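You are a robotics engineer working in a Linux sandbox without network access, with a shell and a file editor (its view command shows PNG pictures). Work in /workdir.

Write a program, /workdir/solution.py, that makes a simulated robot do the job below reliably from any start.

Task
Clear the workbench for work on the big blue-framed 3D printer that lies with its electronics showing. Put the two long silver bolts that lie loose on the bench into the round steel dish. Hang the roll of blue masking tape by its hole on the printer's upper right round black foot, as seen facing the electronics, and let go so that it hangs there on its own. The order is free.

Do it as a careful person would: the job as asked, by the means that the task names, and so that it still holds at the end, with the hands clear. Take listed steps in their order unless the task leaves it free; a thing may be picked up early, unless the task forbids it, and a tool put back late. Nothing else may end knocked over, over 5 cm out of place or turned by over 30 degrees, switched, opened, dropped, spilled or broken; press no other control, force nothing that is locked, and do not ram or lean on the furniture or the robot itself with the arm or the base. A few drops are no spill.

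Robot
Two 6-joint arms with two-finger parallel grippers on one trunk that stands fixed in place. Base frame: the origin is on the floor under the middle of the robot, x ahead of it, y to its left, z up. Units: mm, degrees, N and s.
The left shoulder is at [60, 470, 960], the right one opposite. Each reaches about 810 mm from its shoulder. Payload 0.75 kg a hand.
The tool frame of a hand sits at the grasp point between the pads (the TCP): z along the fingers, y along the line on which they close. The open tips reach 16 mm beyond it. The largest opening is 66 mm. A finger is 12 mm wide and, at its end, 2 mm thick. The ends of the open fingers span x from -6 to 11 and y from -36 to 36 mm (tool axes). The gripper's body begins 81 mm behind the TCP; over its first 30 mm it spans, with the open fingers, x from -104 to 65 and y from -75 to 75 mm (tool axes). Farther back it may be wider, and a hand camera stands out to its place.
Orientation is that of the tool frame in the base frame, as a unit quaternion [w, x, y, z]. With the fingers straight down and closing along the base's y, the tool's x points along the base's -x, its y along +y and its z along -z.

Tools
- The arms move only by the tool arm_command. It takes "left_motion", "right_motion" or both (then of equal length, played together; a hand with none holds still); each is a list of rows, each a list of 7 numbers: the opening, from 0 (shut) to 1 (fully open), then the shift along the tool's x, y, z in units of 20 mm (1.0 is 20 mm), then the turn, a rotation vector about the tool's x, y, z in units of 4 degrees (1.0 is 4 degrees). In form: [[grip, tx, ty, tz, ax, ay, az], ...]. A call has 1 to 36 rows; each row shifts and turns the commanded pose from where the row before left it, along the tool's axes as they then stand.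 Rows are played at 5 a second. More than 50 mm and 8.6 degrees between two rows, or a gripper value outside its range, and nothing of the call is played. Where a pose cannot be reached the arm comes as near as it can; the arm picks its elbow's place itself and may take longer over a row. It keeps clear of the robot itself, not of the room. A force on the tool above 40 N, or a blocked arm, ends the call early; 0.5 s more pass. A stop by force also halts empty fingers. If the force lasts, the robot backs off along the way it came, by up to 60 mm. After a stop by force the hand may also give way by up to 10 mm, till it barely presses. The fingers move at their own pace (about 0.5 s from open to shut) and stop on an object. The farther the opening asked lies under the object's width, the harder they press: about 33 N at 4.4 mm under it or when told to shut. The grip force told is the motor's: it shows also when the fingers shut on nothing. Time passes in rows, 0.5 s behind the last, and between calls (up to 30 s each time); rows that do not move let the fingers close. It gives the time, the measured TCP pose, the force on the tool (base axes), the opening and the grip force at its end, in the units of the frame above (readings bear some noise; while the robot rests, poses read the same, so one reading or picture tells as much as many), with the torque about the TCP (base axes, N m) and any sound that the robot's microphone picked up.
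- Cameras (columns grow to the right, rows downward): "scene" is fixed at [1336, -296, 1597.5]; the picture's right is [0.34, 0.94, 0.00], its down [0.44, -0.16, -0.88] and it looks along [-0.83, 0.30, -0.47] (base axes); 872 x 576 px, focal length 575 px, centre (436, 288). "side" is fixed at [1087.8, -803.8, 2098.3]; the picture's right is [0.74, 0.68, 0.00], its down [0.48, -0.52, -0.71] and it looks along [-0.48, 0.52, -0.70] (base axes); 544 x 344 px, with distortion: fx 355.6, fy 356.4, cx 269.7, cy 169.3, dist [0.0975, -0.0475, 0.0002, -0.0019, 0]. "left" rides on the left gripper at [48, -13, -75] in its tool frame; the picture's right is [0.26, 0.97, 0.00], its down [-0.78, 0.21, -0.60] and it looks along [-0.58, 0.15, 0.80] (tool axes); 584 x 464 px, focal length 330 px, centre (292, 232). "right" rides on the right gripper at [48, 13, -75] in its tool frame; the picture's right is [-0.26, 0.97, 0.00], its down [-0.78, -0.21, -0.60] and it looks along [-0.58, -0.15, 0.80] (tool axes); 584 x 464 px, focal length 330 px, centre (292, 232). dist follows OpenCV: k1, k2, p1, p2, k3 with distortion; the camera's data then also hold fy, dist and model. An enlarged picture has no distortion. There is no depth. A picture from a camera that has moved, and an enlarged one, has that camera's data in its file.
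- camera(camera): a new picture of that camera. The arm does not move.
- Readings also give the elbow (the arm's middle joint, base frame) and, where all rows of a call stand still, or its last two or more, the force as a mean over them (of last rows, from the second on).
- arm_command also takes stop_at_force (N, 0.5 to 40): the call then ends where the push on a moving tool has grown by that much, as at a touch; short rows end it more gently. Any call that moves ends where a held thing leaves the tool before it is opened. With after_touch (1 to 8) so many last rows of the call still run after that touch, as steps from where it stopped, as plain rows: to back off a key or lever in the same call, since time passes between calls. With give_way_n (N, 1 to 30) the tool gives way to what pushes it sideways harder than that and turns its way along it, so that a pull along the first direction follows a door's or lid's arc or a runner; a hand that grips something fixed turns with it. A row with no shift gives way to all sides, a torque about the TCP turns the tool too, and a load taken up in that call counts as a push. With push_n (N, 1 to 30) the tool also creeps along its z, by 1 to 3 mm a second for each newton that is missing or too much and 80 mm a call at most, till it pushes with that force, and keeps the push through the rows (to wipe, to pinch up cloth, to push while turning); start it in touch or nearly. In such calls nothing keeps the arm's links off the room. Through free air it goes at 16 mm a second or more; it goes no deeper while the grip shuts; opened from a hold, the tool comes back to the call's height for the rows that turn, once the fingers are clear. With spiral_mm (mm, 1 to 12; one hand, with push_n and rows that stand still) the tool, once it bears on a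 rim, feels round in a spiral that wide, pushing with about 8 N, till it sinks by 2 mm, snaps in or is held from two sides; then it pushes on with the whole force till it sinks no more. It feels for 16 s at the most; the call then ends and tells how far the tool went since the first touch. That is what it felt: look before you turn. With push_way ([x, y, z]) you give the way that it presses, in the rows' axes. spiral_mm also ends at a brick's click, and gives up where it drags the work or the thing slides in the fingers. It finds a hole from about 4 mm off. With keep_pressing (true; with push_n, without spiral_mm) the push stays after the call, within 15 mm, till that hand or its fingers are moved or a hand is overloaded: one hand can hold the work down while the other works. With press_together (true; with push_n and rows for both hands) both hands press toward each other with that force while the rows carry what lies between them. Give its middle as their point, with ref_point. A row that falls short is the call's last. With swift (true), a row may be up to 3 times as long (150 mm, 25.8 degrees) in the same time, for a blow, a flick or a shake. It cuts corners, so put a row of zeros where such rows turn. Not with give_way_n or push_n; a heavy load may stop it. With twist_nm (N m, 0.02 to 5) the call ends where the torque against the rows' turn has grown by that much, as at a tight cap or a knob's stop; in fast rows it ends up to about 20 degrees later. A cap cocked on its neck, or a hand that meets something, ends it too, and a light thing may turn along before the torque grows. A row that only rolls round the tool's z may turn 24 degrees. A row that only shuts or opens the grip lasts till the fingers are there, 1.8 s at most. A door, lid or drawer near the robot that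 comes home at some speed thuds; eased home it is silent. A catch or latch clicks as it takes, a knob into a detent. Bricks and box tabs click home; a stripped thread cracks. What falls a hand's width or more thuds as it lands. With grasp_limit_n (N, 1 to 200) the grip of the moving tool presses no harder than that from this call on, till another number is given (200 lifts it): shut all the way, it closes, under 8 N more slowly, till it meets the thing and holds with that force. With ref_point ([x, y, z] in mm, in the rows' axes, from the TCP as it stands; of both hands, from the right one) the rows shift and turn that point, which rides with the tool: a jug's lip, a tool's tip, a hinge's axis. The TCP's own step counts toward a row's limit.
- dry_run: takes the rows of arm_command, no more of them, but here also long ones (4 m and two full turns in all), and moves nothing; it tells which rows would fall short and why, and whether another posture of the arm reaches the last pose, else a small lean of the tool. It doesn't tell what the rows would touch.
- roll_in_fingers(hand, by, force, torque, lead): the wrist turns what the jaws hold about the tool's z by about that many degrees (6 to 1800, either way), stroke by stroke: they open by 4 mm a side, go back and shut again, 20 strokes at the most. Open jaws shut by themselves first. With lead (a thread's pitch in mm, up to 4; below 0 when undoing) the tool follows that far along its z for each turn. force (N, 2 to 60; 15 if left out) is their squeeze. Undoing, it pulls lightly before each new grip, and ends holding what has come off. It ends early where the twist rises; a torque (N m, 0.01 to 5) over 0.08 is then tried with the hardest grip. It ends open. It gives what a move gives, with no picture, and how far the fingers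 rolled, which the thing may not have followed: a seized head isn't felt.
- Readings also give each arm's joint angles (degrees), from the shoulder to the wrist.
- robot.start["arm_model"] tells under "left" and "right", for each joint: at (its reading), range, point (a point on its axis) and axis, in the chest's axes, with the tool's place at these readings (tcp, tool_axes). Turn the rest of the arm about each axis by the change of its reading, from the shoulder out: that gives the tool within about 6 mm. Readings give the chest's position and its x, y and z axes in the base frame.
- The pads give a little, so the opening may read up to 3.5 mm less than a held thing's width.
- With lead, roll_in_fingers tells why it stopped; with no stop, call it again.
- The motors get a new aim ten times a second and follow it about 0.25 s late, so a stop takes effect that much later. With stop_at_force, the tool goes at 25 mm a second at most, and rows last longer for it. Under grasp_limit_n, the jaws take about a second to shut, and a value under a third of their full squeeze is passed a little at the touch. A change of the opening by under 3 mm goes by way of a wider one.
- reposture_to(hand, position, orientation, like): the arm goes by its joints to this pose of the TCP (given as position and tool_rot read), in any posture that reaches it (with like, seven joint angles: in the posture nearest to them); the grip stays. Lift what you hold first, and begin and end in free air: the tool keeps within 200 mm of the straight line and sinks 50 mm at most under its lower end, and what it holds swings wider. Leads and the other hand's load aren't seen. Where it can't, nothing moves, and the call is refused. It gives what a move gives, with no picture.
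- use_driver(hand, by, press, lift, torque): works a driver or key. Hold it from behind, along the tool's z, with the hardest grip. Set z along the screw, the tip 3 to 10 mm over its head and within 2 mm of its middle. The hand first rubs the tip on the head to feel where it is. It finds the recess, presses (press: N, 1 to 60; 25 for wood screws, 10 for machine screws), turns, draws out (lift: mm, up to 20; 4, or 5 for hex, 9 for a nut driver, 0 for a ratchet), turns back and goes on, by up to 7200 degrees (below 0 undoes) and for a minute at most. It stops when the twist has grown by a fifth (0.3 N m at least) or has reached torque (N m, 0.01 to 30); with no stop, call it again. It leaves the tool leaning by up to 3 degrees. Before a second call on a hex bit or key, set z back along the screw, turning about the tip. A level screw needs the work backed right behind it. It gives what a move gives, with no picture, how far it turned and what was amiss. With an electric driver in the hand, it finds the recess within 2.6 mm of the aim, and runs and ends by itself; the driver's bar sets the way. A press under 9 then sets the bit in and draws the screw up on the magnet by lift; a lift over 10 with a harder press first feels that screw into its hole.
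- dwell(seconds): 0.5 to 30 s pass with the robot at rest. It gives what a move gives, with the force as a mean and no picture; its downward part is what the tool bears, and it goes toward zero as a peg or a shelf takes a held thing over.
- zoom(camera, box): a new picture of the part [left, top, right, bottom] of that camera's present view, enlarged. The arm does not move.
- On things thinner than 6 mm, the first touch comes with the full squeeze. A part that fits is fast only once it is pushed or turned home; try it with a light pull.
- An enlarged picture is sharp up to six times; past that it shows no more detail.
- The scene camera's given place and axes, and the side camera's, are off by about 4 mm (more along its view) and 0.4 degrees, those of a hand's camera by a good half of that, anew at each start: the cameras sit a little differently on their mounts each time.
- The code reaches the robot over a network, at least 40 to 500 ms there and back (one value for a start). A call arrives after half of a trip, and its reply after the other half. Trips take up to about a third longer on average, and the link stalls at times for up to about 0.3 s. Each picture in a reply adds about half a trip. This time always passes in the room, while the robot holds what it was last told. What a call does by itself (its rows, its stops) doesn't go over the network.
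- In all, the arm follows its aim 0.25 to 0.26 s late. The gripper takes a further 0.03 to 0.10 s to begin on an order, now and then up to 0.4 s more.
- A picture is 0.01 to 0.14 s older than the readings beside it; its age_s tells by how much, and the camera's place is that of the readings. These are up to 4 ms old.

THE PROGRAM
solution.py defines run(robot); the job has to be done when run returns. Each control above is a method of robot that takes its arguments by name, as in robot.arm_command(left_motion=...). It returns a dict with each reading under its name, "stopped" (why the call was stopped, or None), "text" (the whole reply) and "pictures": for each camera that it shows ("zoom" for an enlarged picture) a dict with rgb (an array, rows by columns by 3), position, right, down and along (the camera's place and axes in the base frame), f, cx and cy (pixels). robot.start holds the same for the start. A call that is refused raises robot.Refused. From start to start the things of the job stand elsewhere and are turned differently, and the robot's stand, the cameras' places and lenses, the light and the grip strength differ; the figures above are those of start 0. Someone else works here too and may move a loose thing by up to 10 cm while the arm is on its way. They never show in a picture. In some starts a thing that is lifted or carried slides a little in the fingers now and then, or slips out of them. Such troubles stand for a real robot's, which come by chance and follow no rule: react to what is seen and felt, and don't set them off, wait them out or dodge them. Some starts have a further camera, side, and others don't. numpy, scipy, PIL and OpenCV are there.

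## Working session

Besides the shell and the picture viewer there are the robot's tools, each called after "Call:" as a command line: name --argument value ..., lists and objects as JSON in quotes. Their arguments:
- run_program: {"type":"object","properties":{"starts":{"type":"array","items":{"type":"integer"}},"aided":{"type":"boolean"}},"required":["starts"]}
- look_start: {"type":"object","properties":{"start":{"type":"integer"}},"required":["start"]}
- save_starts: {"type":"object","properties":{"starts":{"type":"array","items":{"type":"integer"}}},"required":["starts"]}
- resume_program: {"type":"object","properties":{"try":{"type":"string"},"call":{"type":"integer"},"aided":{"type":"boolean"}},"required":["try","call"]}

Start 0 reads:
t: 0.0
left_position: [369.6, 787.0, 1152.2]
left_tool_rot: [-0.004, -0.001, 1.0, -0.005]
left_wrist_force: [-0.8, 0.4, -0.2]
left_torque: [0.04, -0.06, -0.01]
left_grip_width: 66.2
left_grip_force: 0.0
left_joint angles: [-45.7, 26.1, 0.0, 34.2, 0.1, 120.5, -45.7]
left_elbow: [189.8, 601.0, 1202.7]
right_position: [300.5, -469.7, 1158.5]
right_tool_rot: [-0.003, 0.0, 1.0, 0.001]
right_wrist_force: [-0.3, -1.5, 0.2]
right_torque: [0.01, 0.04, 0.0]
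right_grip_width: 66.3
right_grip_force: 0.1
right_joint angles: [0.0, -19.3, 0.0, 90.7, 0.1, 108.9, 0.0]
right_elbow: [17.9, -470.8, 1263.7]
chest position: [0.0, -0.1, 960.0]
chest axes: [[1.0, 0.0, 0.0], [0.0, 1.0, 0.0], [0.0, 0.0, 1.0]]
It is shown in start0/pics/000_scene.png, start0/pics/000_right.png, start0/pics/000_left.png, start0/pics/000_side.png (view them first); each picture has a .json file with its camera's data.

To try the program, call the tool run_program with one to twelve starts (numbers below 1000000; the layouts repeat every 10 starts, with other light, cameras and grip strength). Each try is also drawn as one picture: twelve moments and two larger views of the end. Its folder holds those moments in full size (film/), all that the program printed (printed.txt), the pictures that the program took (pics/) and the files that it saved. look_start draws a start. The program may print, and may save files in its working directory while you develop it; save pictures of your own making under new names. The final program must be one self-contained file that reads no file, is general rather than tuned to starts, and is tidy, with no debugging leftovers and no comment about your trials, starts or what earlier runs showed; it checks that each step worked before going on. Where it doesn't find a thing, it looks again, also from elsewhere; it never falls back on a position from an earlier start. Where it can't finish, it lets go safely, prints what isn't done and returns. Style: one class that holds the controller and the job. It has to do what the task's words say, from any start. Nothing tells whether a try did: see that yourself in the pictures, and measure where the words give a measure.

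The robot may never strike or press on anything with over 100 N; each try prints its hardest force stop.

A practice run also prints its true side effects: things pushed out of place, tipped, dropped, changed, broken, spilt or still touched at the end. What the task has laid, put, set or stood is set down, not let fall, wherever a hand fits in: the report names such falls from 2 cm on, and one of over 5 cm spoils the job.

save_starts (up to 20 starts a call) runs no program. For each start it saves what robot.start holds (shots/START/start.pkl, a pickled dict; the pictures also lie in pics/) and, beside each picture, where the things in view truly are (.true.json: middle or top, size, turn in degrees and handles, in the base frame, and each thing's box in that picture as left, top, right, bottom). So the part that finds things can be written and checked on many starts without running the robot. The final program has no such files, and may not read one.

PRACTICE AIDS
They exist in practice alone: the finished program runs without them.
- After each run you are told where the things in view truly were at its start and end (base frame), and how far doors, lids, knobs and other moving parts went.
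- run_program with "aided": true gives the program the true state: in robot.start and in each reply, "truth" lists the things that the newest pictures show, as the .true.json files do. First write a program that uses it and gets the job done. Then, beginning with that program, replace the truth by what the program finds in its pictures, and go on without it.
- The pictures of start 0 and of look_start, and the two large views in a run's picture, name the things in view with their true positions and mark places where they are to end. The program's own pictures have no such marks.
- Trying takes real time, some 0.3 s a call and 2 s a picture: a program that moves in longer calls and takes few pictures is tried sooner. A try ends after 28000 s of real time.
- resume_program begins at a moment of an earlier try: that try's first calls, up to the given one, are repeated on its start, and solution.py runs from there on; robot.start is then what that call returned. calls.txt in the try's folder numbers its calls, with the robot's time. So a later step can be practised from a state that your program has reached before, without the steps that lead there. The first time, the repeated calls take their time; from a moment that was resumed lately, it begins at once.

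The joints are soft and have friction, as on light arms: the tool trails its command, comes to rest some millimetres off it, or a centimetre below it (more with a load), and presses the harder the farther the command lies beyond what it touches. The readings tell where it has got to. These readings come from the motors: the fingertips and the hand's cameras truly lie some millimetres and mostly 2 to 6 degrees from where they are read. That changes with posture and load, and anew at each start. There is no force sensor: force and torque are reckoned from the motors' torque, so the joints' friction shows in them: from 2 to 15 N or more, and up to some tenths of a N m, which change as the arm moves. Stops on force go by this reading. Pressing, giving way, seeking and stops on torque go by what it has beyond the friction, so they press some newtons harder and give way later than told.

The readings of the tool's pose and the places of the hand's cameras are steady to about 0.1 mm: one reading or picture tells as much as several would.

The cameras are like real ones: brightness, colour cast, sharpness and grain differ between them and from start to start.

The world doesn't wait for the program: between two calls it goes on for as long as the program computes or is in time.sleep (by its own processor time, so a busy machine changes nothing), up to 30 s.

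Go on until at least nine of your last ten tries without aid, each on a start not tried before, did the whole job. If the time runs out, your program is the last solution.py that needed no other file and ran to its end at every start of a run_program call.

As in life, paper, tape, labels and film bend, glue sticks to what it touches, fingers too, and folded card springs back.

```bash
cd /workdir; ls -laR . | head -50; cat start0/pics/*.json; nproc; free -g; python3 -c "import cv2, scipy, numpy; print(cv2.__version__, scipy.__version__, numpy.__version__)"; python3 --version
```

```text
.:
total 16
drwxr-xr-x  4 agent agent 4096 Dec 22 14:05 .
drwxr-xr-x 22 root  root  4096 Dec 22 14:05 ..
drwxr-xr-x  2 agent agent 4096 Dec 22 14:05 pics
drwxr-xr-x  3 agent agent 4096 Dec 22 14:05 start0

./pics:
total 8
drwxr-xr-x 2 agent agent 4096 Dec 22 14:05 .
drwxr-xr-x 4 agent agent 4096 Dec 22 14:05 ..

./start0:
total 12
drwxr-xr-x 3 agent agent 4096 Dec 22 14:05 .
drwxr-xr-x 4 agent agent 4096 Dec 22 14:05 ..
drwxr-xr-x 2 agent agent 4096 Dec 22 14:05 pics

./start0/pics:
total 1588
drwxr-xr-x 2 agent agent   4096 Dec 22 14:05 .
drwxr-xr-x 3 agent agent   4096 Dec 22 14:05 ..
-rw-r--r-- 1 agent agent    196 Jan  1  1970 000_left.json
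-rw-r--r-- 1 agent agent 304522 Jan  1  1970 000_left.png
-rw-r--r-- 1 agent agent    198 Jan  1  1970 000_right.json
-rw-r--r-- 1 agent agent 372400 Jan  1  1970 000_right.png
-rw-r--r-- 1 agent agent    193 Jan  1  1970 000_scene.json
-rw-r--r-- 1 agent agent 654944 Jan  1  1970 000_scene.png
-rw-r--r-- 1 agent agent    275 Jan  1  1970 000_side.json
-rw-r--r-- 1 agent agent 263584 Jan  1  1970 000_side.png
{"position": [322.4, 774.6, 1227.1], "right": [-0.257, 0.9664, -0.0089], "down": [0.7802, 0.2129, 0.5882], "along": [0.5703, 0.1443, -0.8087], "f": 329.6, "cx": 292.0, "cy": 232.0, "age_s": 0.016}{"position": [253.3, -456.8, 1234.2], "right": [0.2564, 0.9666, -0.0009], "down": [0.7787, -0.206, 0.5927], "along": [0.5727, -0.1527, -0.8055], "f": 329.6, "cx": 292.0, "cy": 232.0, "age_s": 0.038}{"position": [1336.0, -296.0, 1597.5], "right": [0.3368, 0.9416, 0.0], "down": [0.439, -0.157, -0.8847], "along": [-0.833, 0.2979, -0.4662], "f": 574.8, "cx": 436.0, "cy": 288.0, "age_s": 0.11}{"position": [1087.8, -803.8, 2098.3], "right": [0.7376, 0.6752, 0.0], "down": [0.4751, -0.519, -0.7105], "along": [-0.4798, 0.5241, -0.7037], "f": 355.6, "cx": 269.7, "cy": 169.3, "fy": 356.4, "dist": [0.0975, -0.0475, 0.0002, -0.0019, 0], "model": "radial", "age_s": 0.105}2
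               total        used        free      shared  buff/cache   available
Mem:               3           0           3           0           0           3
Swap:              0           0           0
4.12.0 1.16.1 2.3.5
Python 3.13.15
```

View /workdir/start0/pics/000_scene.png

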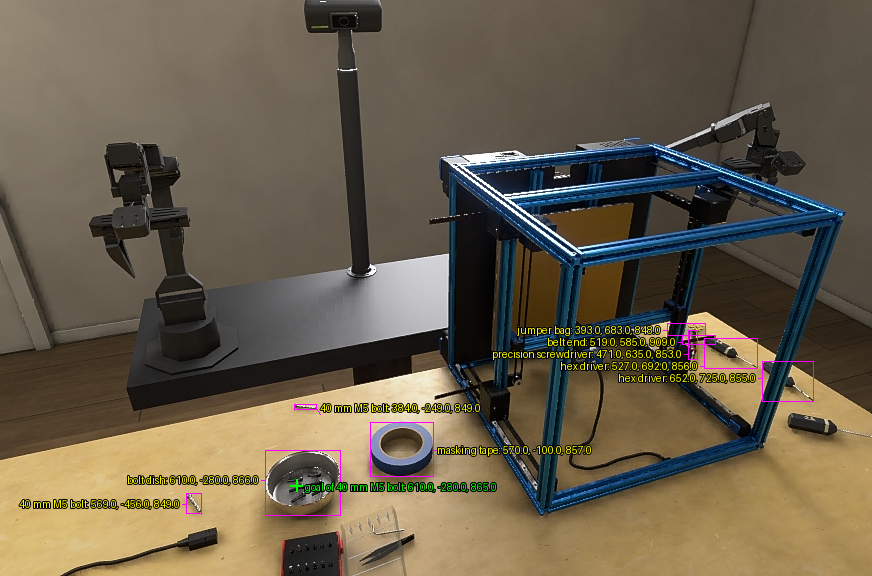

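View /workdir/start0/pics/000_right.png

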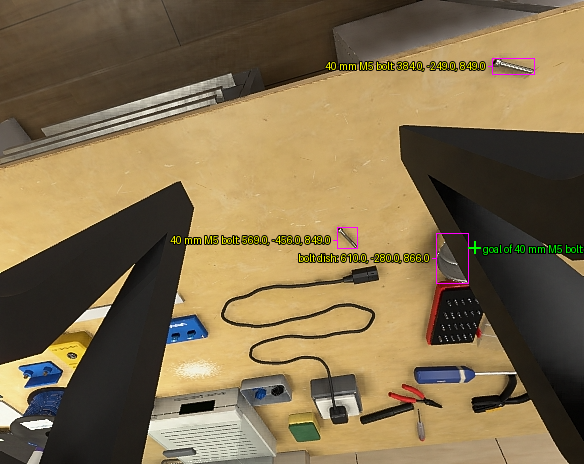

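View /workdir/start0/pics/000_left.png

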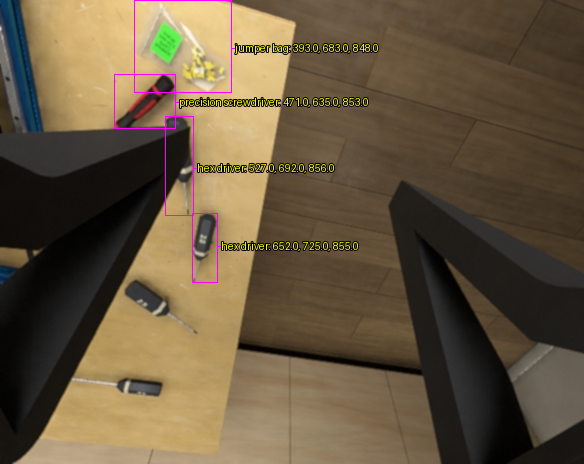

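View /workdir/start0/pics/000_side.png

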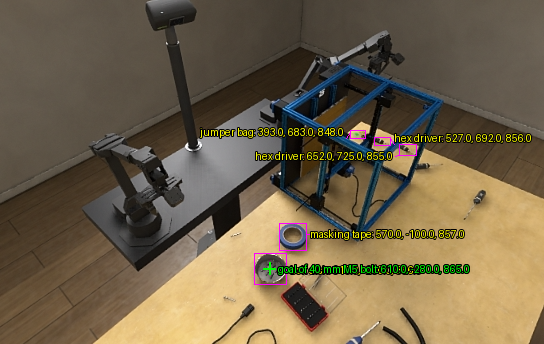

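Call:
save_starts --starts '[0,1,2,3,4,5,6,7,8,9,10,11,12,13,14,15,16,17,18,19]'

```text
shots/0: start.pkl, pics/000_scene.true.json, pics/000_right.true.json, pics/000_left.true.json, pics/000_side.true.json
shots/1: start.pkl, pics/000_scene.true.json, pics/000_right.true.json, pics/000_left.true.json, pics/000_side.true.json
shots/2: start.pkl, pics/000_scene.true.json, pics/000_right.true.json, pics/000_left.true.json, pics/000_side.true.json
shots/3: start.pkl, pics/000_scene.true.json, pics/000_right.true.json, pics/000_left.true.json, pics/000_side.true.json
shots/4: start.pkl, pics/000_scene.true.json, pics/000_right.true.json, pics/000_left.true.json, pics/000_side.true.json
shots/5: start.pkl, pics/000_scene.true.json, pics/000_right.true.json, pics/000_left.true.json, pics/000_side.true.json
shots/6: start.pkl, pics/000_scene.true.json, pics/000_right.true.json, pics/000_left.true.json, pics/000_side.true.json
shots/7: start.pkl, pics/000_scene.true.json, pics/000_right.true.json, pics/000_left.true.json, pics/000_side.true.json
shots/8: start.pkl, pics/000_scene.true.json, pics/000_right.true.json, pics/000_left.true.json, pics/000_side.true.json
shots/9: start.pkl, pics/000_scene.true.json, pics/000_right.true.json, pics/000_left.true.json, pics/000_side.true.json
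shots/10: start.pkl, pics/000_scene.true.json, pics/000_right.true.json, pics/000_left.true.json, pics/000_side.true.json
shots/11: start.pkl, pics/000_scene.true.json, pics/000_right.true.json, pics/000_left.true.json, pics/000_side.true.json
shots/12: start.pkl, pics/000_scene.true.json, pics/000_right.true.json, pics/000_left.true.json, pics/000_side.true.json
shots/13: start.pkl, pics/000_scene.true.json, pics/000_right.true.json, pics/000_left.true.json, pics/000_side.true.json
shots/14: start.pkl, pics/000_scene.true.json, pics/000_right.true.json, pics/000_left.true.json, pics/000_side.true.json
shots/15: start.pkl, pics/000_scene.true.json, pics/000_right.true.json, pics/000_left.true.json, pics/000_side.true.json
shots/16: start.pkl, pics/000_scene.true.json, pics/000_right.true.json, pics/000_left.true.json, pics/000_side.true.json
shots/17: start.pkl, pics/000_scene.true.json, pics/000_right.true.json, pics/000_left.true.json, pics/000_side.true.json
shots/18: start.pkl, pics/000_scene.true.json, pics/000_right.true.json, pics/000_left.true.json, pics/000_side.true.json
shots/19: start.pkl, pics/000_scene.true.json, pics/000_right.true.json, pics/000_left.true.json, pics/000_side.true.json
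```

```bash
cd /workdir; ls -R shots/0 shots/1; for f in shots/0/pics/*.true.json; do echo $f; cat $f; echo; done; python3 -c "
import pickle
s=pickle.load(open('shots/0/start.pkl','rb'))
for k,v in s.items():
    if k=='pictures':
        for c,p in v.items(): print(c,{a:(b if a!='rgb' else b.shape) for a,b in p.items()})
    else: print(k,v)
"
```

```text
shots/0:
pics
start.pkl

shots/0/pics:
000_left.json
000_left.png
000_left.true.json
000_right.json
000_right.png
000_right.true.json
000_scene.json
000_scene.png
000_scene.true.json
000_side.json
000_side.png
000_side.true.json

shots/1:
pics
start.pkl

shots/1/pics:
000_left.json
000_left.png
000_left.true.json
000_right.json
000_right.png
000_right.true.json
000_scene.json
000_scene.png
000_scene.true.json
000_side.json
000_side.png
000_side.true.json
shots/0/pics/000_left.true.json
{"time_s": 0.0, "things": [{"name": "40 mm M5 bolt", "centre": [569.0, -456.0, 849.0], "size": [45.0, 8.0, 7.0], "yaw": 25.0, "tilt": 0, "foot_top_z": [845.0, 852.0]}, {"name": "bolt dish", "centre": [610.0, -280.0, 866.0], "size": [120.0, 117.0, 42.0], "yaw": -90.0, "tilt": 0, "foot_top_z": [845.0, 887.0]}, {"name": "40 mm M5 bolt", "centre": [384.0, -249.0, 849.0], "size": [45.0, 8.0, 7.0], "yaw": 63.0, "tilt": 0, "foot_top_z": [845.0, 852.0]}, {"name": "masking tape", "centre": [570.0, -100.0, 857.0], "size": [112.0, 112.0, 25.0], "yaw": -90.0, "tilt": 0, "foot_top_z": [845.0, 870.0]}, {"name": "jumper bag", "centre": [393.0, 683.0, 848.0], "size": [102.0, 72.0, 6.0], "yaw": -90.0, "tilt": 0, "foot_top_z": [845.0, 851.0], "box": [134, 0, 231, 92]}, {"name": "hex driver", "centre": [527.0, 692.0, 856.0], "size": [128.0, 25.0, 21.0], "yaw": 10.0, "tilt": 0, "foot_top_z": [845.0, 866.0], "box": [165, 116, 193, 215]}, {"name": "precision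 screwdriver", "centre": [471.0, 635.0, 853.0], "size": [115.0, 19.0, 16.0], "yaw": -39.0, "tilt": 0, "foot_top_z": [845.0, 861.0], "box": [114, 74, 175, 128]}, {"name": "belt end", "centre": [519.0, 585.0, 909.0], "moves": "turns", "axis": [0.0, 0.0, 1.0], "pivot": [520.0, 530.0, 912.0], "now": 0.0, "shut_open": [0.0, 85.0]}, {"name": "hex driver", "centre": [652.0, 725.0, 855.0], "size": [128.0, 24.0, 21.0], "yaw": -4.0, "tilt": 0, "foot_top_z": [845.0, 866.0], "box": [192, 213, 217, 282]}]}
shots/0/pics/000_right.true.json
{"time_s": 0.0, "things": [{"name": "40 mm M5 bolt", "centre": [569.0, -456.0, 849.0], "size": [45.0, 8.0, 7.0], "yaw": 25.0, "tilt": 0, "foot_top_z": [845.0, 852.0], "box": [337, 227, 357, 248]}, {"name": "bolt dish", "centre": [610.0, -280.0, 866.0], "size": [120.0, 117.0, 42.0], "yaw": -90.0, "tilt": 0, "foot_top_z": [845.0, 887.0], "box": [436, 233, 468, 283]}, {"name": "40 mm M5 bolt", "centre": [384.0, -249.0, 849.0], "size": [45.0, 8.0, 7.0], "yaw": 63.0, "tilt": 0, "foot_top_z": [845.0, 852.0], "box": [492, 58, 534, 74]}, {"name": "masking tape", "centre": [570.0, -100.0, 857.0], "size": [112.0, 112.0, 25.0], "yaw": -90.0, "tilt": 0, "foot_top_z": [845.0, 870.0]}, {"name": "jumper bag", "centre": [393.0, 683.0, 848.0], "size": [102.0, 72.0, 6.0], "yaw": -90.0, "tilt": 0, "foot_top_z": [845.0, 851.0]}, {"name": "hex driver", "centre": [527.0, 692.0, 856.0], "size": [128.0, 25.0, 21.0], "yaw": 10.0, "tilt": 0, "foot_top_z": [845.0, 866.0]}, {"name": "precision screwdriver", "centre": [471.0, 635.0, 853.0], "size": [115.0, 19.0, 16.0], "yaw": -39.0, "tilt": 0, "foot_top_z": [845.0, 861.0]}, {"name": "belt end", "centre": [519.0, 585.0, 909.0], "moves": "turns", "axis": [0.0, 0.0, 1.0], "pivot": [520.0, 530.0, 912.0], "now": 0.0, "shut_open": [0.0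, 85.0]}, {"name": "hex driver", "centre": [652.0, 725.0, 855.0], "size": [128.0, 24.0, 21.0], "yaw": -4.0, "tilt": 0, "foot_top_z": [845.0, 866.0]}]}
shots/0/pics/000_scene.true.json
{"time_s": 0.0, "things": [{"name": "40 mm M5 bolt", "centre": [569.0, -456.0, 849.0], "size": [45.0, 8.0, 7.0], "yaw": 25.0, "tilt": 0, "foot_top_z": [845.0, 852.0], "box": [186, 493, 201, 513]}, {"name": "bolt dish", "centre": [610.0, -280.0, 866.0], "size": [120.0, 117.0, 42.0], "yaw": -90.0, "tilt": 0, "foot_top_z": [845.0, 887.0], "box": [265, 450, 340, 515]}, {"name": "40 mm M5 bolt", "centre": [384.0, -249.0, 849.0], "size": [45.0, 8.0, 7.0], "yaw": 63.0, "tilt": 0, "foot_top_z": [845.0, 852.0], "box": [294, 404, 316, 409]}, {"name": "masking tape", "centre": [570.0, -100.0, 857.0], "size": [112.0, 112.0, 25.0], "yaw": -90.0, "tilt": 0, "foot_top_z": [845.0, 870.0], "box": [370, 422, 433, 476]}, {"name": "jumper bag", "centre": [393.0, 683.0, 848.0], "size": [102.0, 72.0, 6.0], "yaw": -90.0, "tilt": 0, "foot_top_z": [845.0, 851.0], "box": [667, 323, 705, 335]}, {"name": "hex driver", "centre": [527.0, 692.0, 856.0], "size": [128.0, 25.0, 21.0], "yaw": 10.0, "tilt": 0, "foot_top_z": [845.0, 866.0], "box": [704, 338, 757, 368]}, {"name": "precision screwdriver", "centre": [471.0, 635.0, 853.0], "size": [115.0, 19.0, 16.0], "yaw": -39.0, "tilt": 0, "foot_top_z": [845.0, 861.0], "box": [688, 330, 697, 359]}, {"name": "belt end", "centre": [519.0, 585.0, 909.0], "moves": "turns", "axis": [0.0, 0.0, 1.0], "pivot": [520.0, 530.0, 912.0], "now": 0.0, "shut_open": [0.0, 85.0], "box": [682, 335, 715, 344]}, {"name": "hex driver", "centre": [652.0, 725.0, 855.0], "size": [128.0, 24.0, 21.0], "yaw": -4.0, "tilt": 0, "foot_top_z": [845.0, 866.0], "box": [762, 361, 813, 401]}]}
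shots/0/pics/000_side.true.json
{"time_s": 0.0, "things": [{"name": "40 mm M5 bolt", "centre": [569.0, -456.0, 849.0], "size": [45.0, 8.0, 7.0], "yaw": 25.0, "tilt": 0, "foot_top_z": [845.0, 852.0]}, {"name": "bolt dish", "centre": [610.0, -280.0, 866.0], "size": [120.0, 117.0, 42.0], "yaw": -90.0, "tilt": 0, "foot_top_z": [845.0, 887.0], "box": [254, 253, 286, 284]}, {"name": "40 mm M5 bolt", "centre": [384.0, -249.0, 849.0], "size": [45.0, 8.0, 7.0], "yaw": 63.0, "tilt": 0, "foot_top_z": [845.0, 852.0]}, {"name": "masking tape", "centre": [570.0, -100.0, 857.0], "size": [112.0, 112.0, 25.0], "yaw": -90.0, "tilt": 0, "foot_top_z": [845.0, 870.0], "box": [279, 223, 306, 250]}, {"name": "jumper bag", "centre": [393.0, 683.0, 848.0], "size": [102.0, 72.0, 6.0], "yaw": -90.0, "tilt": 0, "foot_top_z": [845.0, 851.0], "box": [350, 130, 365, 138]}, {"name": "hex driver", "centre": [527.0, 692.0, 856.0], "size": [128.0, 25.0, 21.0], "yaw": 10.0, "tilt": 0, "foot_top_z": [845.0, 866.0], "box": [374, 137, 390, 145]}, {"name": "precision screwdriver", "centre": [471.0, 635.0, 853.0], "size": [115.0, 19.0, 16.0], "yaw": -39.0, "tilt": 0, "foot_top_z": [845.0, 861.0]}, {"name": "belt end", "centre": [519.0, 585.0, 909.0], "moves": "turns", "axis": [0.0, 0.0, 1.0], "pivot": [520.0, 530.0, 912.0], "now": 0.0, "shut_open": [0.0, 85.0]}, {"name": "hex driver", "centre": [652.0, 725.0, 855.0], "size": [128.0, 24.0, 21.0], "yaw": -4.0, "tilt": 0, "foot_top_z": [845.0, 866.0], "box": [399, 144, 416, 155]}]}
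stopped None
text t: 0.0
left_position: [369.6, 787.0, 1152.2]
left_tool_rot: [-0.004, -0.001, 1.0, -0.005]
left_wrist_force: [-0.8, 0.4, -0.2]
left_torque: [0.04, -0.06, -0.01]
left_grip_width: 66.2
left_grip_force: 0.0
left_joint angles: [-45.7, 26.1, 0.0, 34.2, 0.1, 120.5, -45.7]
left_elbow: [189.8, 601.0, 1202.7]
right_position: [300.5, -469.7, 1158.5]
right_tool_rot: [-0.003, 0.0, 1.0, 0.001]
right_wrist_force: [-0.3, -1.5, 0.2]
right_torque: [0.01, 0.04, 0.0]
right_grip_width: 66.3
right_grip_force: 0.1
right_joint angles: [0.0, -19.3, 0.0, 90.7, 0.1, 108.9, 0.0]
right_elbow: [17.9, -470.8, 1263.7]
chest position: [0.0, -0.1, 960.0]
chest axes: [[1.0, 0.0, 0.0], [0.0, 1.0, 0.0], [0.0, 0.0, 1.0]]
t 0.0
left_position [369.6, 787.0, 1152.2]
left_tool_rot [-0.004, -0.001, 1.0, -0.005]
left_wrist_force [-0.8, 0.4, -0.2]
left_torque [0.04, -0.06, -0.01]
left_grip_width 66.2
left_grip_force 0.0
left_joint angles [-45.7, 26.1, 0.0, 34.2, 0.1, 120.5, -45.7]
left_elbow [189.8, 601.0, 1202.7]
right_position [300.5, -469.7, 1158.5]
right_tool_rot [-0.003, 0.0, 1.0, 0.001]
right_wrist_force [-0.3, -1.5, 0.2]
right_torque [0.01, 0.04, 0.0]
right_grip_width 66.3
right_grip_force 0.1
right_joint angles [0.0, -19.3, 0.0, 90.7, 0.1, 108.9, 0.0]
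right_elbow [17.9, -470.8, 1263.7]
chest position [0.0, -0.1, 960.0]
chest axes [[1.0, 0.0, 0.0], [0.0, 1.0, 0.0], [0.0, 0.0, 1.0]]
scene {'position': array([1336. , -296. , 1597.5]), 'right': array([0.3368, 0.9416, 0.    ]), 'down': array([ 0.439 , -0.157 , -0.8847]), 'along': array([-0.833 ,  0.2979, -0.4662]), 'f': 574.8, 'cx': 436.0, 'cy': 288.0, 'age_s': 0.11, 'rgb': (576, 872, 3)}
right {'position': array([ 253.3, -456.8, 1234.2]), 'right': array([ 2.564e-01,  9.666e-01, -9.000e-04]), 'down': array([ 0.7787, -0.206 ,  0.5927]), 'along': array([ 0.5727, -0.1527, -0.8055]), 'f': 329.6, 'cx': 292.0, 'cy': 232.0, 'age_s': 0.038, 'rgb': (464, 584, 3)}
left {'position': array([ 322.4,  774.6, 1227.1]), 'right': array([-0.257 ,  0.9664, -0.0089]), 'down': array([0.7802, 0.2129, 0.5882]), 'along': array([ 0.5703,  0.1443, -0.8087]), 'f': 329.6, 'cx': 292.0, 'cy': 232.0, 'age_s': 0.016, 'rgb': (464, 584, 3)}
side {'position': array([1087.8, -803.8, 2098.3]), 'right': array([0.7376, 0.6752, 0.    ]), 'down': array([ 0.4751, -0.519 , -0.7105]), 'along': array([-0.4798,  0.5241, -0.7037]), 'f': 355.6, 'cx': 269.7, 'cy': 169.3, 'fy': 356.4, 'dist': array([ 0.0975, -0.0475,  0.0002, -0.0019,  0.    ]), 'model': 'radial', 'age_s': 0.105, 'rgb': (344, 544, 3)}
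arm_model {'left': {'at': [-45.71, 26.1, 0.0, 34.19, 0.05, 120.52, -45.65], 'range': [[-175.0, 175.0], [-104.0, 70.0], [0.0, 0.0], [2.0, 178.0], [-175.0, 175.0], [-105.0, 126.0], [-175.0, 175.0]], 'point': [[60.0, 470.0, -48.1], [60.0, 470.0, 0.0], [60.0, 470.0, 0.0], [189.5, 602.8, 243.2], [310.8, 727.1, 342.3], [371.5, 789.3, 391.9], [370.5, 788.2, 287.1]], 'axis': [[0.0, 0.0, -1.0], [-0.7158, 0.6983, 0.0], [0.0, 0.0, 0.0], [-0.7158, 0.6983, 0.0], [-0.6065, -0.6217, -0.4956], [-0.7155, 0.6986, -0.0008], [0.0093, 0.0106, 0.9999]], 'slides': [False, False, False, False, False, False, False], 'tcp': [369.7, 787.2, 192.2], 'tool_axes': [[-1.0, -0.0013, 0.0085], [-0.0014, 0.9999, -0.0106], [-0.0085, -0.0106, -0.9999]]}, 'right': {'at': [-0.03, -19.25, 0.0, 90.72, 0.07, 108.9, -0.03], 'range': [[-175.0, 175.0], [-104.0, 70.0], [0.0, 0.0], [2.0, 178.0], [-175.0, 175.0], [-105.0, 126.0], [-175.0, 175.0]], 'point': [[60.0, -470.0, -48.0], [60.0, -470.0, 0.0], [60.0, -470.0, 0.0], [17.3, -470.0, 302.9], [206.9, -470.1, 366.4], [301.7, -470.1, 398.2], [301.1, -470.0, 293.5]], 'axis': [[0.0, 0.0, 1.0], [0.0006, 1.0, 0.0], [0.0, 0.0, 0.0], [0.0006, 1.0, 0.0], [0.9482, -0.0005, 0.3178], [0.0002, 1.0, 0.0012], [-0.0064, 0.0012, -1.0]], 'slides': [False, False, False, False, False, False, False], 'tcp': [300.5, -469.9, 198.5], 'tool_axes': [[-1.0, 0.0005, 0.0056], [0.0005, 1.0, 0.0012], [-0.0056, 0.0012, -1.0]]}}
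```

```bash
cd /workdir; python3 -c "
import pickle,json,numpy as np,cv2
ims=[];ims2=[]
for i in range(20):
    s=pickle.load(open(f'shots/{i}/start.pkl','rb'))
    t=json.load(open(f'shots/{i}/pics/000_scene.true.json'))
    print(i,list(s['pictures']),s['left_position'],s['right_position'],s['chest position'],s['pictures']['scene']['position'],s['pictures']['scene']['f'],s['pictures']['scene']['rgb'].shape,s['pictures']['right']['f'],s['pictures']['right']['rgb'].shape)
    for th in t['things']:
        if any(k in th['name'] for k in ['bolt','tape','belt']): print('     ',th['name'],th['centre'],th.get('yaw'),th.get('size'),th.get('pivot'))
    ims.append(cv2.resize(s['pictures']['scene']['rgb'],(872,576)))
for k in range(3):
    sub=ims[k*4:k*4+4]
    g=np.vstack([np.hstack(sub[:2]),np.hstack(sub[2:])])
    cv2.imwrite(f'pics/scenes{k}.png',g[...,::-1])
"
```

```text
0 ['scene', 'right', 'left', 'side'] [369.6, 787.0, 1152.2] [300.5, -469.7, 1158.5] [0.0, -0.1, 960.0] [1336.  -296.  1597.5] 574.8 (576, 872, 3) 329.6 (464, 584, 3)
      40 mm M5 bolt [569.0, -456.0, 849.0] 25.0 [45.0, 8.0, 7.0] None
      bolt dish [610.0, -280.0, 866.0] -90.0 [120.0, 117.0, 42.0] None
      40 mm M5 bolt [384.0, -249.0, 849.0] 63.0 [45.0, 8.0, 7.0] None
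      masking tape [570.0, -100.0, 857.0] -90.0 [112.0, 112.0, 25.0] None
      belt end [519.0, 585.0, 909.0] None None [520.0, 530.0, 912.0]
1 ['scene', 'right', 'left', 'side'] [369.2, 787.3, 1153.0] [300.8, -470.1, 1158.5] [-0.1, -0.1, 960.1] [1207.3 -337.6 1511.8] 527.9 (576, 872, 3) 329.6 (464, 584, 3)
      40 mm M5 bolt [456.0, -329.0, 849.0] 104.0 [45.0, 8.0, 7.0] None
      bolt dish [610.0, -230.0, 866.0] -90.0 [120.0, 117.0, 42.0] None
      40 mm M5 bolt [443.0, -224.0, 849.0] -67.0 [45.0, 8.0, 7.0] None
      masking tape [570.0, -50.0, 857.0] -90.0 [112.0, 112.0, 25.0] None
      belt end [519.0, 626.0, 1266.0] None None [520.0, 580.0, 1266.0]
      belt end [519.0, 635.0, 909.0] None None [520.0, 580.0, 912.0]
2 ['scene', 'right', 'left', 'side'] [370.0, 787.0, 1152.1] [300.9, -469.7, 1158.2] [-0.1, -0.1, 960.0] [1385.7 -263.  1381.7] 611.0 (576, 872, 3) 329.6 (464, 584, 3)
      40 mm M5 bolt [579.0, -413.0, 849.0] -117.0 [45.0, 8.0, 7.0] None
      bolt dish [610.0, -280.0, 866.0] -90.0 [120.0, 117.0, 42.0] None
      40 mm M5 bolt [385.0, -239.0, 849.0] 175.0 [45.0, 8.0, 7.0] None
      masking tape [570.0, -100.0, 857.0] -90.0 [112.0, 112.0, 25.0] None
      belt end [519.0, 585.0, 909.0] None None [520.0, 530.0, 912.0]
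3 ['scene', 'right', 'left', 'side'] [369.7, 786.6, 1152.7] [300.3, -469.7, 1158.4] [-0.0, 0.0, 959.9] [1606.4 -342.8 1593.3] 791.3 (576, 872, 3) 329.6 (464, 584, 3)
      40 mm M5 bolt [539.0, -350.0, 849.0] 150.0 [45.0, 8.0, 7.0] None
      bolt dish [610.0, -230.0, 866.0] -90.0 [120.0, 117.0, 42.0] None
      40 mm M5 bolt [401.0, -176.0, 849.0] -49.0 [45.0, 8.0, 7.0] None
      masking tape [570.0, -50.0, 857.0] -90.0 [112.0, 112.0, 25.0] None
4 ['scene', 'right', 'left', 'side'] [369.3, 787.0, 1153.0] [300.9, -469.9, 1158.1] [0.0, -0.0, 960.0] [ 550.3 -819.  1564.4] 500.4 (576, 872, 3) 329.6 (464, 584, 3)
      40 mm M5 bolt [420.0, -283.0, 849.0] 86.0 [45.0, 8.0, 7.0] None
      bolt dish [610.0, -230.0, 866.0] -90.0 [120.0, 117.0, 42.0] None
      40 mm M5 bolt [458.0, -166.0, 849.0] -132.0 [45.0, 8.0, 7.0] None
      masking tape [570.0, -50.0, 857.0] -90.0 [112.0, 112.0, 25.0] None
      belt end [519.0, 626.0, 1266.0] None None [520.0, 580.0, 1266.0]
5 ['scene', 'right', 'left', 'side'] [473.4, 622.6, 1034.5] [300.8, -470.4, 1158.2] [-0.2, -0.0, 960.0] [ 1106.2 -1011.1  1665.8] 678.5 (576, 872, 3) 329.6 (464, 584, 3)
      40 mm M5 bolt [475.0, -329.0, 849.0] 76.0 [45.0, 8.0, 7.0] None
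      bolt dish [660.0, -280.0, 866.0] -90.0 [120.0, 117.0, 42.0] None
      40 mm M5 bolt [480.0, -294.0, 849.0] -140.0 [45.0, 8.0, 7.0] None
      masking tape [620.0, -100.0, 857.0] -90.0 [112.0, 112.0, 25.0] None
      belt end [571.0, 585.0, 909.0] None None [571.0, 530.0, 912.0]
6 ['scene', 'right', 'left', 'side'] [369.6, 786.8, 1152.3] [300.5, -469.5, 1158.5] [0.1, -0.0, 959.7] [1291.5  -71.5 1572.5] 551.7 (576, 872, 3) 329.6 (464, 584, 3)
      40 mm M5 bolt [514.0, -337.0, 849.0] -112.0 [45.0, 8.0, 7.0] None
      bolt dish [610.0, -230.0, 866.0] -90.0 [120.0, 117.0, 42.0] None
      40 mm M5 bolt [368.0, -238.0, 849.0] 3.0 [45.0, 8.0, 7.0] None
      masking tape [570.0, -50.0, 857.0] -90.0 [112.0, 112.0, 25.0] None
      belt end [519.0, 635.0, 909.0] None None [520.0, 580.0, 912.0]
7 ['scene', 'right', 'left', 'side'] [368.8, 787.2, 1153.1] [300.9, -469.9, 1158.5] [-0.1, -0.1, 960.0] [1281.9 -369.  1349.2] 553.3 (576, 872, 3) 329.6 (464, 584, 3)
      40 mm M5 bolt [487.0, -319.0, 849.0] 179.0 [45.0, 8.0, 7.0] None
      bolt dish [660.0, -180.0, 866.0] -90.0 [120.0, 117.0, 42.0] None
      40 mm M5 bolt [450.0, -211.0, 849.0] 40.0 [45.0, 8.0, 7.0] None
      masking tape [620.0, 0.0, 857.0] -90.0 [112.0, 112.0, 25.0] None
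      belt end [569.0, 685.0, 909.0] None None [570.0, 630.0, 912.0]
8 ['scene', 'right', 'left', 'side'] [370.0, 786.9, 1153.0] [300.4, -470.1, 1158.6] [-0.0, 0.1, 960.1] [1328.6 -324.3 1410. ] 588.1 (576, 872, 3) 329.6 (464, 584, 3)
      40 mm M5 bolt [490.0, -424.0, 849.0] -52.0 [45.0, 8.0, 7.0] None
      bolt dish [610.0, -230.0, 866.0] -90.0 [120.0, 117.0, 42.0] None
      40 mm M5 bolt [407.0, -138.0, 849.0] 116.0 [45.0, 8.0, 7.0] None
      masking tape [570.0, -50.0, 857.0] -90.0 [112.0, 112.0, 25.0] None
      belt end [519.0, 635.0, 909.0] None None [520.0, 580.0, 912.0]
9 ['scene', 'right', 'left', 'side'] [369.8, 786.8, 1152.7] [300.7, -470.4, 1158.0] [0.1, -0.0, 960.0] [1107.7 -504.9 1544. ] 498.4 (576, 872, 3) 329.6 (464, 584, 3)
      40 mm M5 bolt [544.0, -355.0, 849.0] 175.0 [45.0, 8.0, 7.0] None
      bolt dish [610.0, -230.0, 866.0] -90.0 [120.0, 117.0, 42.0] None
      40 mm M5 bolt [517.0, -309.0, 849.0] 65.0 [45.0, 8.0, 7.0] None
      masking tape [570.0, -50.0, 857.0] -90.0 [112.0, 112.0, 25.0] None
      belt end [519.0, 635.0, 909.0] None None [520.0, 580.0, 912.0]
10 ['scene', 'right', 'left', 'side'] [369.7, 787.3, 1152.0] [300.5, -470.0, 1158.6] [-0.0, -0.1, 960.1] [ 849.4 -889.  1400.1] 475.1 (576, 872, 3) 329.6 (464, 584, 3)
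      40 mm M5 bolt [569.0, -456.0, 849.0] 25.0 [45.0, 8.0, 7.0] None
      bolt dish [610.0, -280.0, 866.0] -90.0 [120.0, 117.0, 42.0] None
      40 mm M5 bolt [384.0, -249.0, 849.0] 63.0 [45.0, 8.0, 7.0] None
      masking tape [570.0, -100.0, 857.0] -90.0 [112.0, 112.0, 25.0] None
      belt end [519.0, 576.0, 1266.0] None None [520.0, 530.0, 1266.0]
11 ['scene', 'right', 'left', 'side'] [369.1, 787.2, 1153.1] [300.7, -470.2, 1158.4] [-0.0, 0.1, 960.2] [1142.3 -395.6 1579.2] 504.2 (576, 872, 3) 329.6 (464, 584, 3)
      40 mm M5 bolt [456.0, -329.0, 849.0] 104.0 [45.0, 8.0, 7.0] None
      bolt dish [610.0, -230.0, 866.0] -90.0 [120.0, 117.0, 42.0] None
      40 mm M5 bolt [443.0, -224.0, 849.0] -67.0 [45.0, 8.0, 7.0] None
      masking tape [570.0, -50.0, 857.0] -90.0 [112.0, 112.0, 25.0] None
      belt end [519.0, 626.0, 1266.0] None None [520.0, 580.0, 1266.0]
      belt end [519.0, 635.0, 909.0] None None [520.0, 580.0, 912.0]
12 ['scene', 'right', 'left', 'side'] [369.8, 786.9, 1152.3] [300.8, -469.7, 1158.2] [-0.1, -0.0, 960.0] [ 617.4 -952.5 1383.1] 481.6 (576, 872, 3) 329.6 (464, 584, 3)
      40 mm M5 bolt [579.0, -413.0, 849.0] -117.0 [45.0, 8.0, 7.0] None
      bolt dish [610.0, -280.0, 866.0] -90.0 [120.0, 117.0, 42.0] None
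      40 mm M5 bolt [385.0, -239.0, 849.0] 175.0 [45.0, 8.0, 7.0] None
      masking tape [570.0, -100.0, 857.0] -90.0 [112.0, 112.0, 25.0] None
13 ['scene', 'right', 'left', 'side'] [369.4, 786.5, 1152.9] [300.4, -469.9, 1158.4] [-0.0, -0.1, 960.0] [1223.9 -392.7 1449.6] 541.8 (576, 872, 3) 329.6 (464, 584, 3)
      40 mm M5 bolt [539.0, -350.0, 849.0] 150.0 [45.0, 8.0, 7.0] None
      bolt dish [610.0, -230.0, 866.0] -90.0 [120.0, 117.0, 42.0] None
      40 mm M5 bolt [401.0, -176.0, 849.0] -49.0 [45.0, 8.0, 7.0] None
      masking tape [570.0, -50.0, 857.0] -90.0 [112.0, 112.0, 25.0] None
      belt end [519.0, 626.0, 1266.0] None None [520.0, 580.0, 1266.0]
14 ['scene', 'right', 'left', 'side'] [369.3, 787.1, 1152.8] [300.7, -469.9, 1158.0] [-0.2, 0.2, 960.0] [ 914.5 -635.5 1585.4] 455.8 (576, 872, 3) 329.6 (464, 584, 3)
      40 mm M5 bolt [420.0, -283.0, 849.0] 86.0 [45.0, 8.0, 7.0] None
      bolt dish [610.0, -230.0, 866.0] -90.0 [120.0, 117.0, 42.0] None
      40 mm M5 bolt [458.0, -166.0, 849.0] -132.0 [45.0, 8.0, 7.0] None
      masking tape [570.0, -50.0, 857.0] -90.0 [112.0, 112.0, 25.0] None
      belt end [519.0, 626.0, 1266.0] None None [520.0, 580.0, 1266.0]
15 ['scene', 'right', 'left', 'side'] [473.3, 622.6, 1034.6] [300.8, -470.3, 1158.1] [0.0, -0.0, 960.1] [1061.8 -614.4 1559.3] 468.6 (576, 872, 3) 329.6 (464, 584, 3)
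      40 mm M5 bolt [475.0, -329.0, 849.0] 76.0 [45.0, 8.0, 7.0] None
      bolt dish [660.0, -280.0, 866.0] -90.0 [120.0, 117.0, 42.0] None
      40 mm M5 bolt [480.0, -294.0, 849.0] -140.0 [45.0, 8.0, 7.0] None
      masking tape [620.0, -100.0, 857.0] -90.0 [112.0, 112.0, 25.0] None
      belt end [571.0, 585.0, 909.0] None None [571.0, 530.0, 912.0]
      belt end [571.0, 576.0, 1266.0] None None [571.0, 530.0, 1266.0]
16 ['scene', 'right', 'left', 'side'] [369.6, 787.0, 1152.2] [300.6, -469.5, 1158.6] [-0.1, 0.1, 960.0] [ 1063.9 -1049.1  1373.1] 739.5 (576, 872, 3) 329.6 (464, 584, 3)
      40 mm M5 bolt [514.0, -337.0, 849.0] -112.0 [45.0, 8.0, 7.0] None
      bolt dish [610.0, -230.0, 866.0] -90.0 [120.0, 117.0, 42.0] None
      40 mm M5 bolt [368.0, -238.0, 849.0] 3.0 [45.0, 8.0, 7.0] None
      masking tape [570.0, -50.0, 857.0] -90.0 [112.0, 112.0, 25.0] None
      belt end [519.0, 626.0, 1266.0] None None [520.0, 580.0, 1266.0]
      belt end [519.0, 635.0, 909.0] None None [520.0, 580.0, 912.0]
17 ['scene', 'right', 'left', 'side'] [368.8, 787.1, 1153.0] [300.9, -470.2, 1158.4] [0.0, -0.1, 960.0] [1148.9 -508.7 1471.3] 500.9 (576, 872, 3) 329.6 (464, 584, 3)
      40 mm M5 bolt [487.0, -319.0, 849.0] 179.0 [45.0, 8.0, 7.0] None
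      bolt dish [660.0, -180.0, 866.0] -90.0 [120.0, 117.0, 42.0] None
      40 mm M5 bolt [450.0, -211.0, 849.0] 40.0 [45.0, 8.0, 7.0] None
      masking tape [620.0, 0.0, 857.0] -90.0 [112.0, 112.0, 25.0] None
      belt end [569.0, 685.0, 909.0] None None [570.0, 630.0, 912.0]
18 ['scene', 'right', 'left', 'side'] [369.6, 786.8, 1153.1] [300.3, -470.3, 1158.8] [-0.1, -0.0, 960.0] [1049.8 -689.3 1416.3] 520.9 (576, 872, 3) 329.6 (464, 584, 3)
      40 mm M5 bolt [490.0, -424.0, 849.0] -52.0 [45.0, 8.0, 7.0] None
      bolt dish [610.0, -230.0, 866.0] -90.0 [120.0, 117.0, 42.0] None
      40 mm M5 bolt [407.0, -138.0, 849.0] 116.0 [45.0, 8.0, 7.0] None
      masking tape [570.0, -50.0, 857.0] -90.0 [112.0, 112.0, 25.0] None
      belt end [519.0, 626.0, 1266.0] None None [520.0, 580.0, 1266.0]
19 ['scene', 'right', 'left', 'side'] [369.8, 786.9, 1152.5] [300.6, -470.3, 1158.2] [0.1, -0.2, 960.1] [ 543.  -878.3 1464.7] 478.9 (576, 872, 3) 329.6 (464, 584, 3)
      40 mm M5 bolt [544.0, -355.0, 849.0] 175.0 [45.0, 8.0, 7.0] None
      bolt dish [610.0, -230.0, 866.0] -90.0 [120.0, 117.0, 42.0] None
      40 mm M5 bolt [517.0, -309.0, 849.0] 65.0 [45.0, 8.0, 7.0] None
      masking tape [570.0, -50.0, 857.0] -90.0 [112.0, 112.0, 25.0] None
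      belt end [519.0, 635.0, 909.0] None None [520.0, 580.0, 912.0]
```

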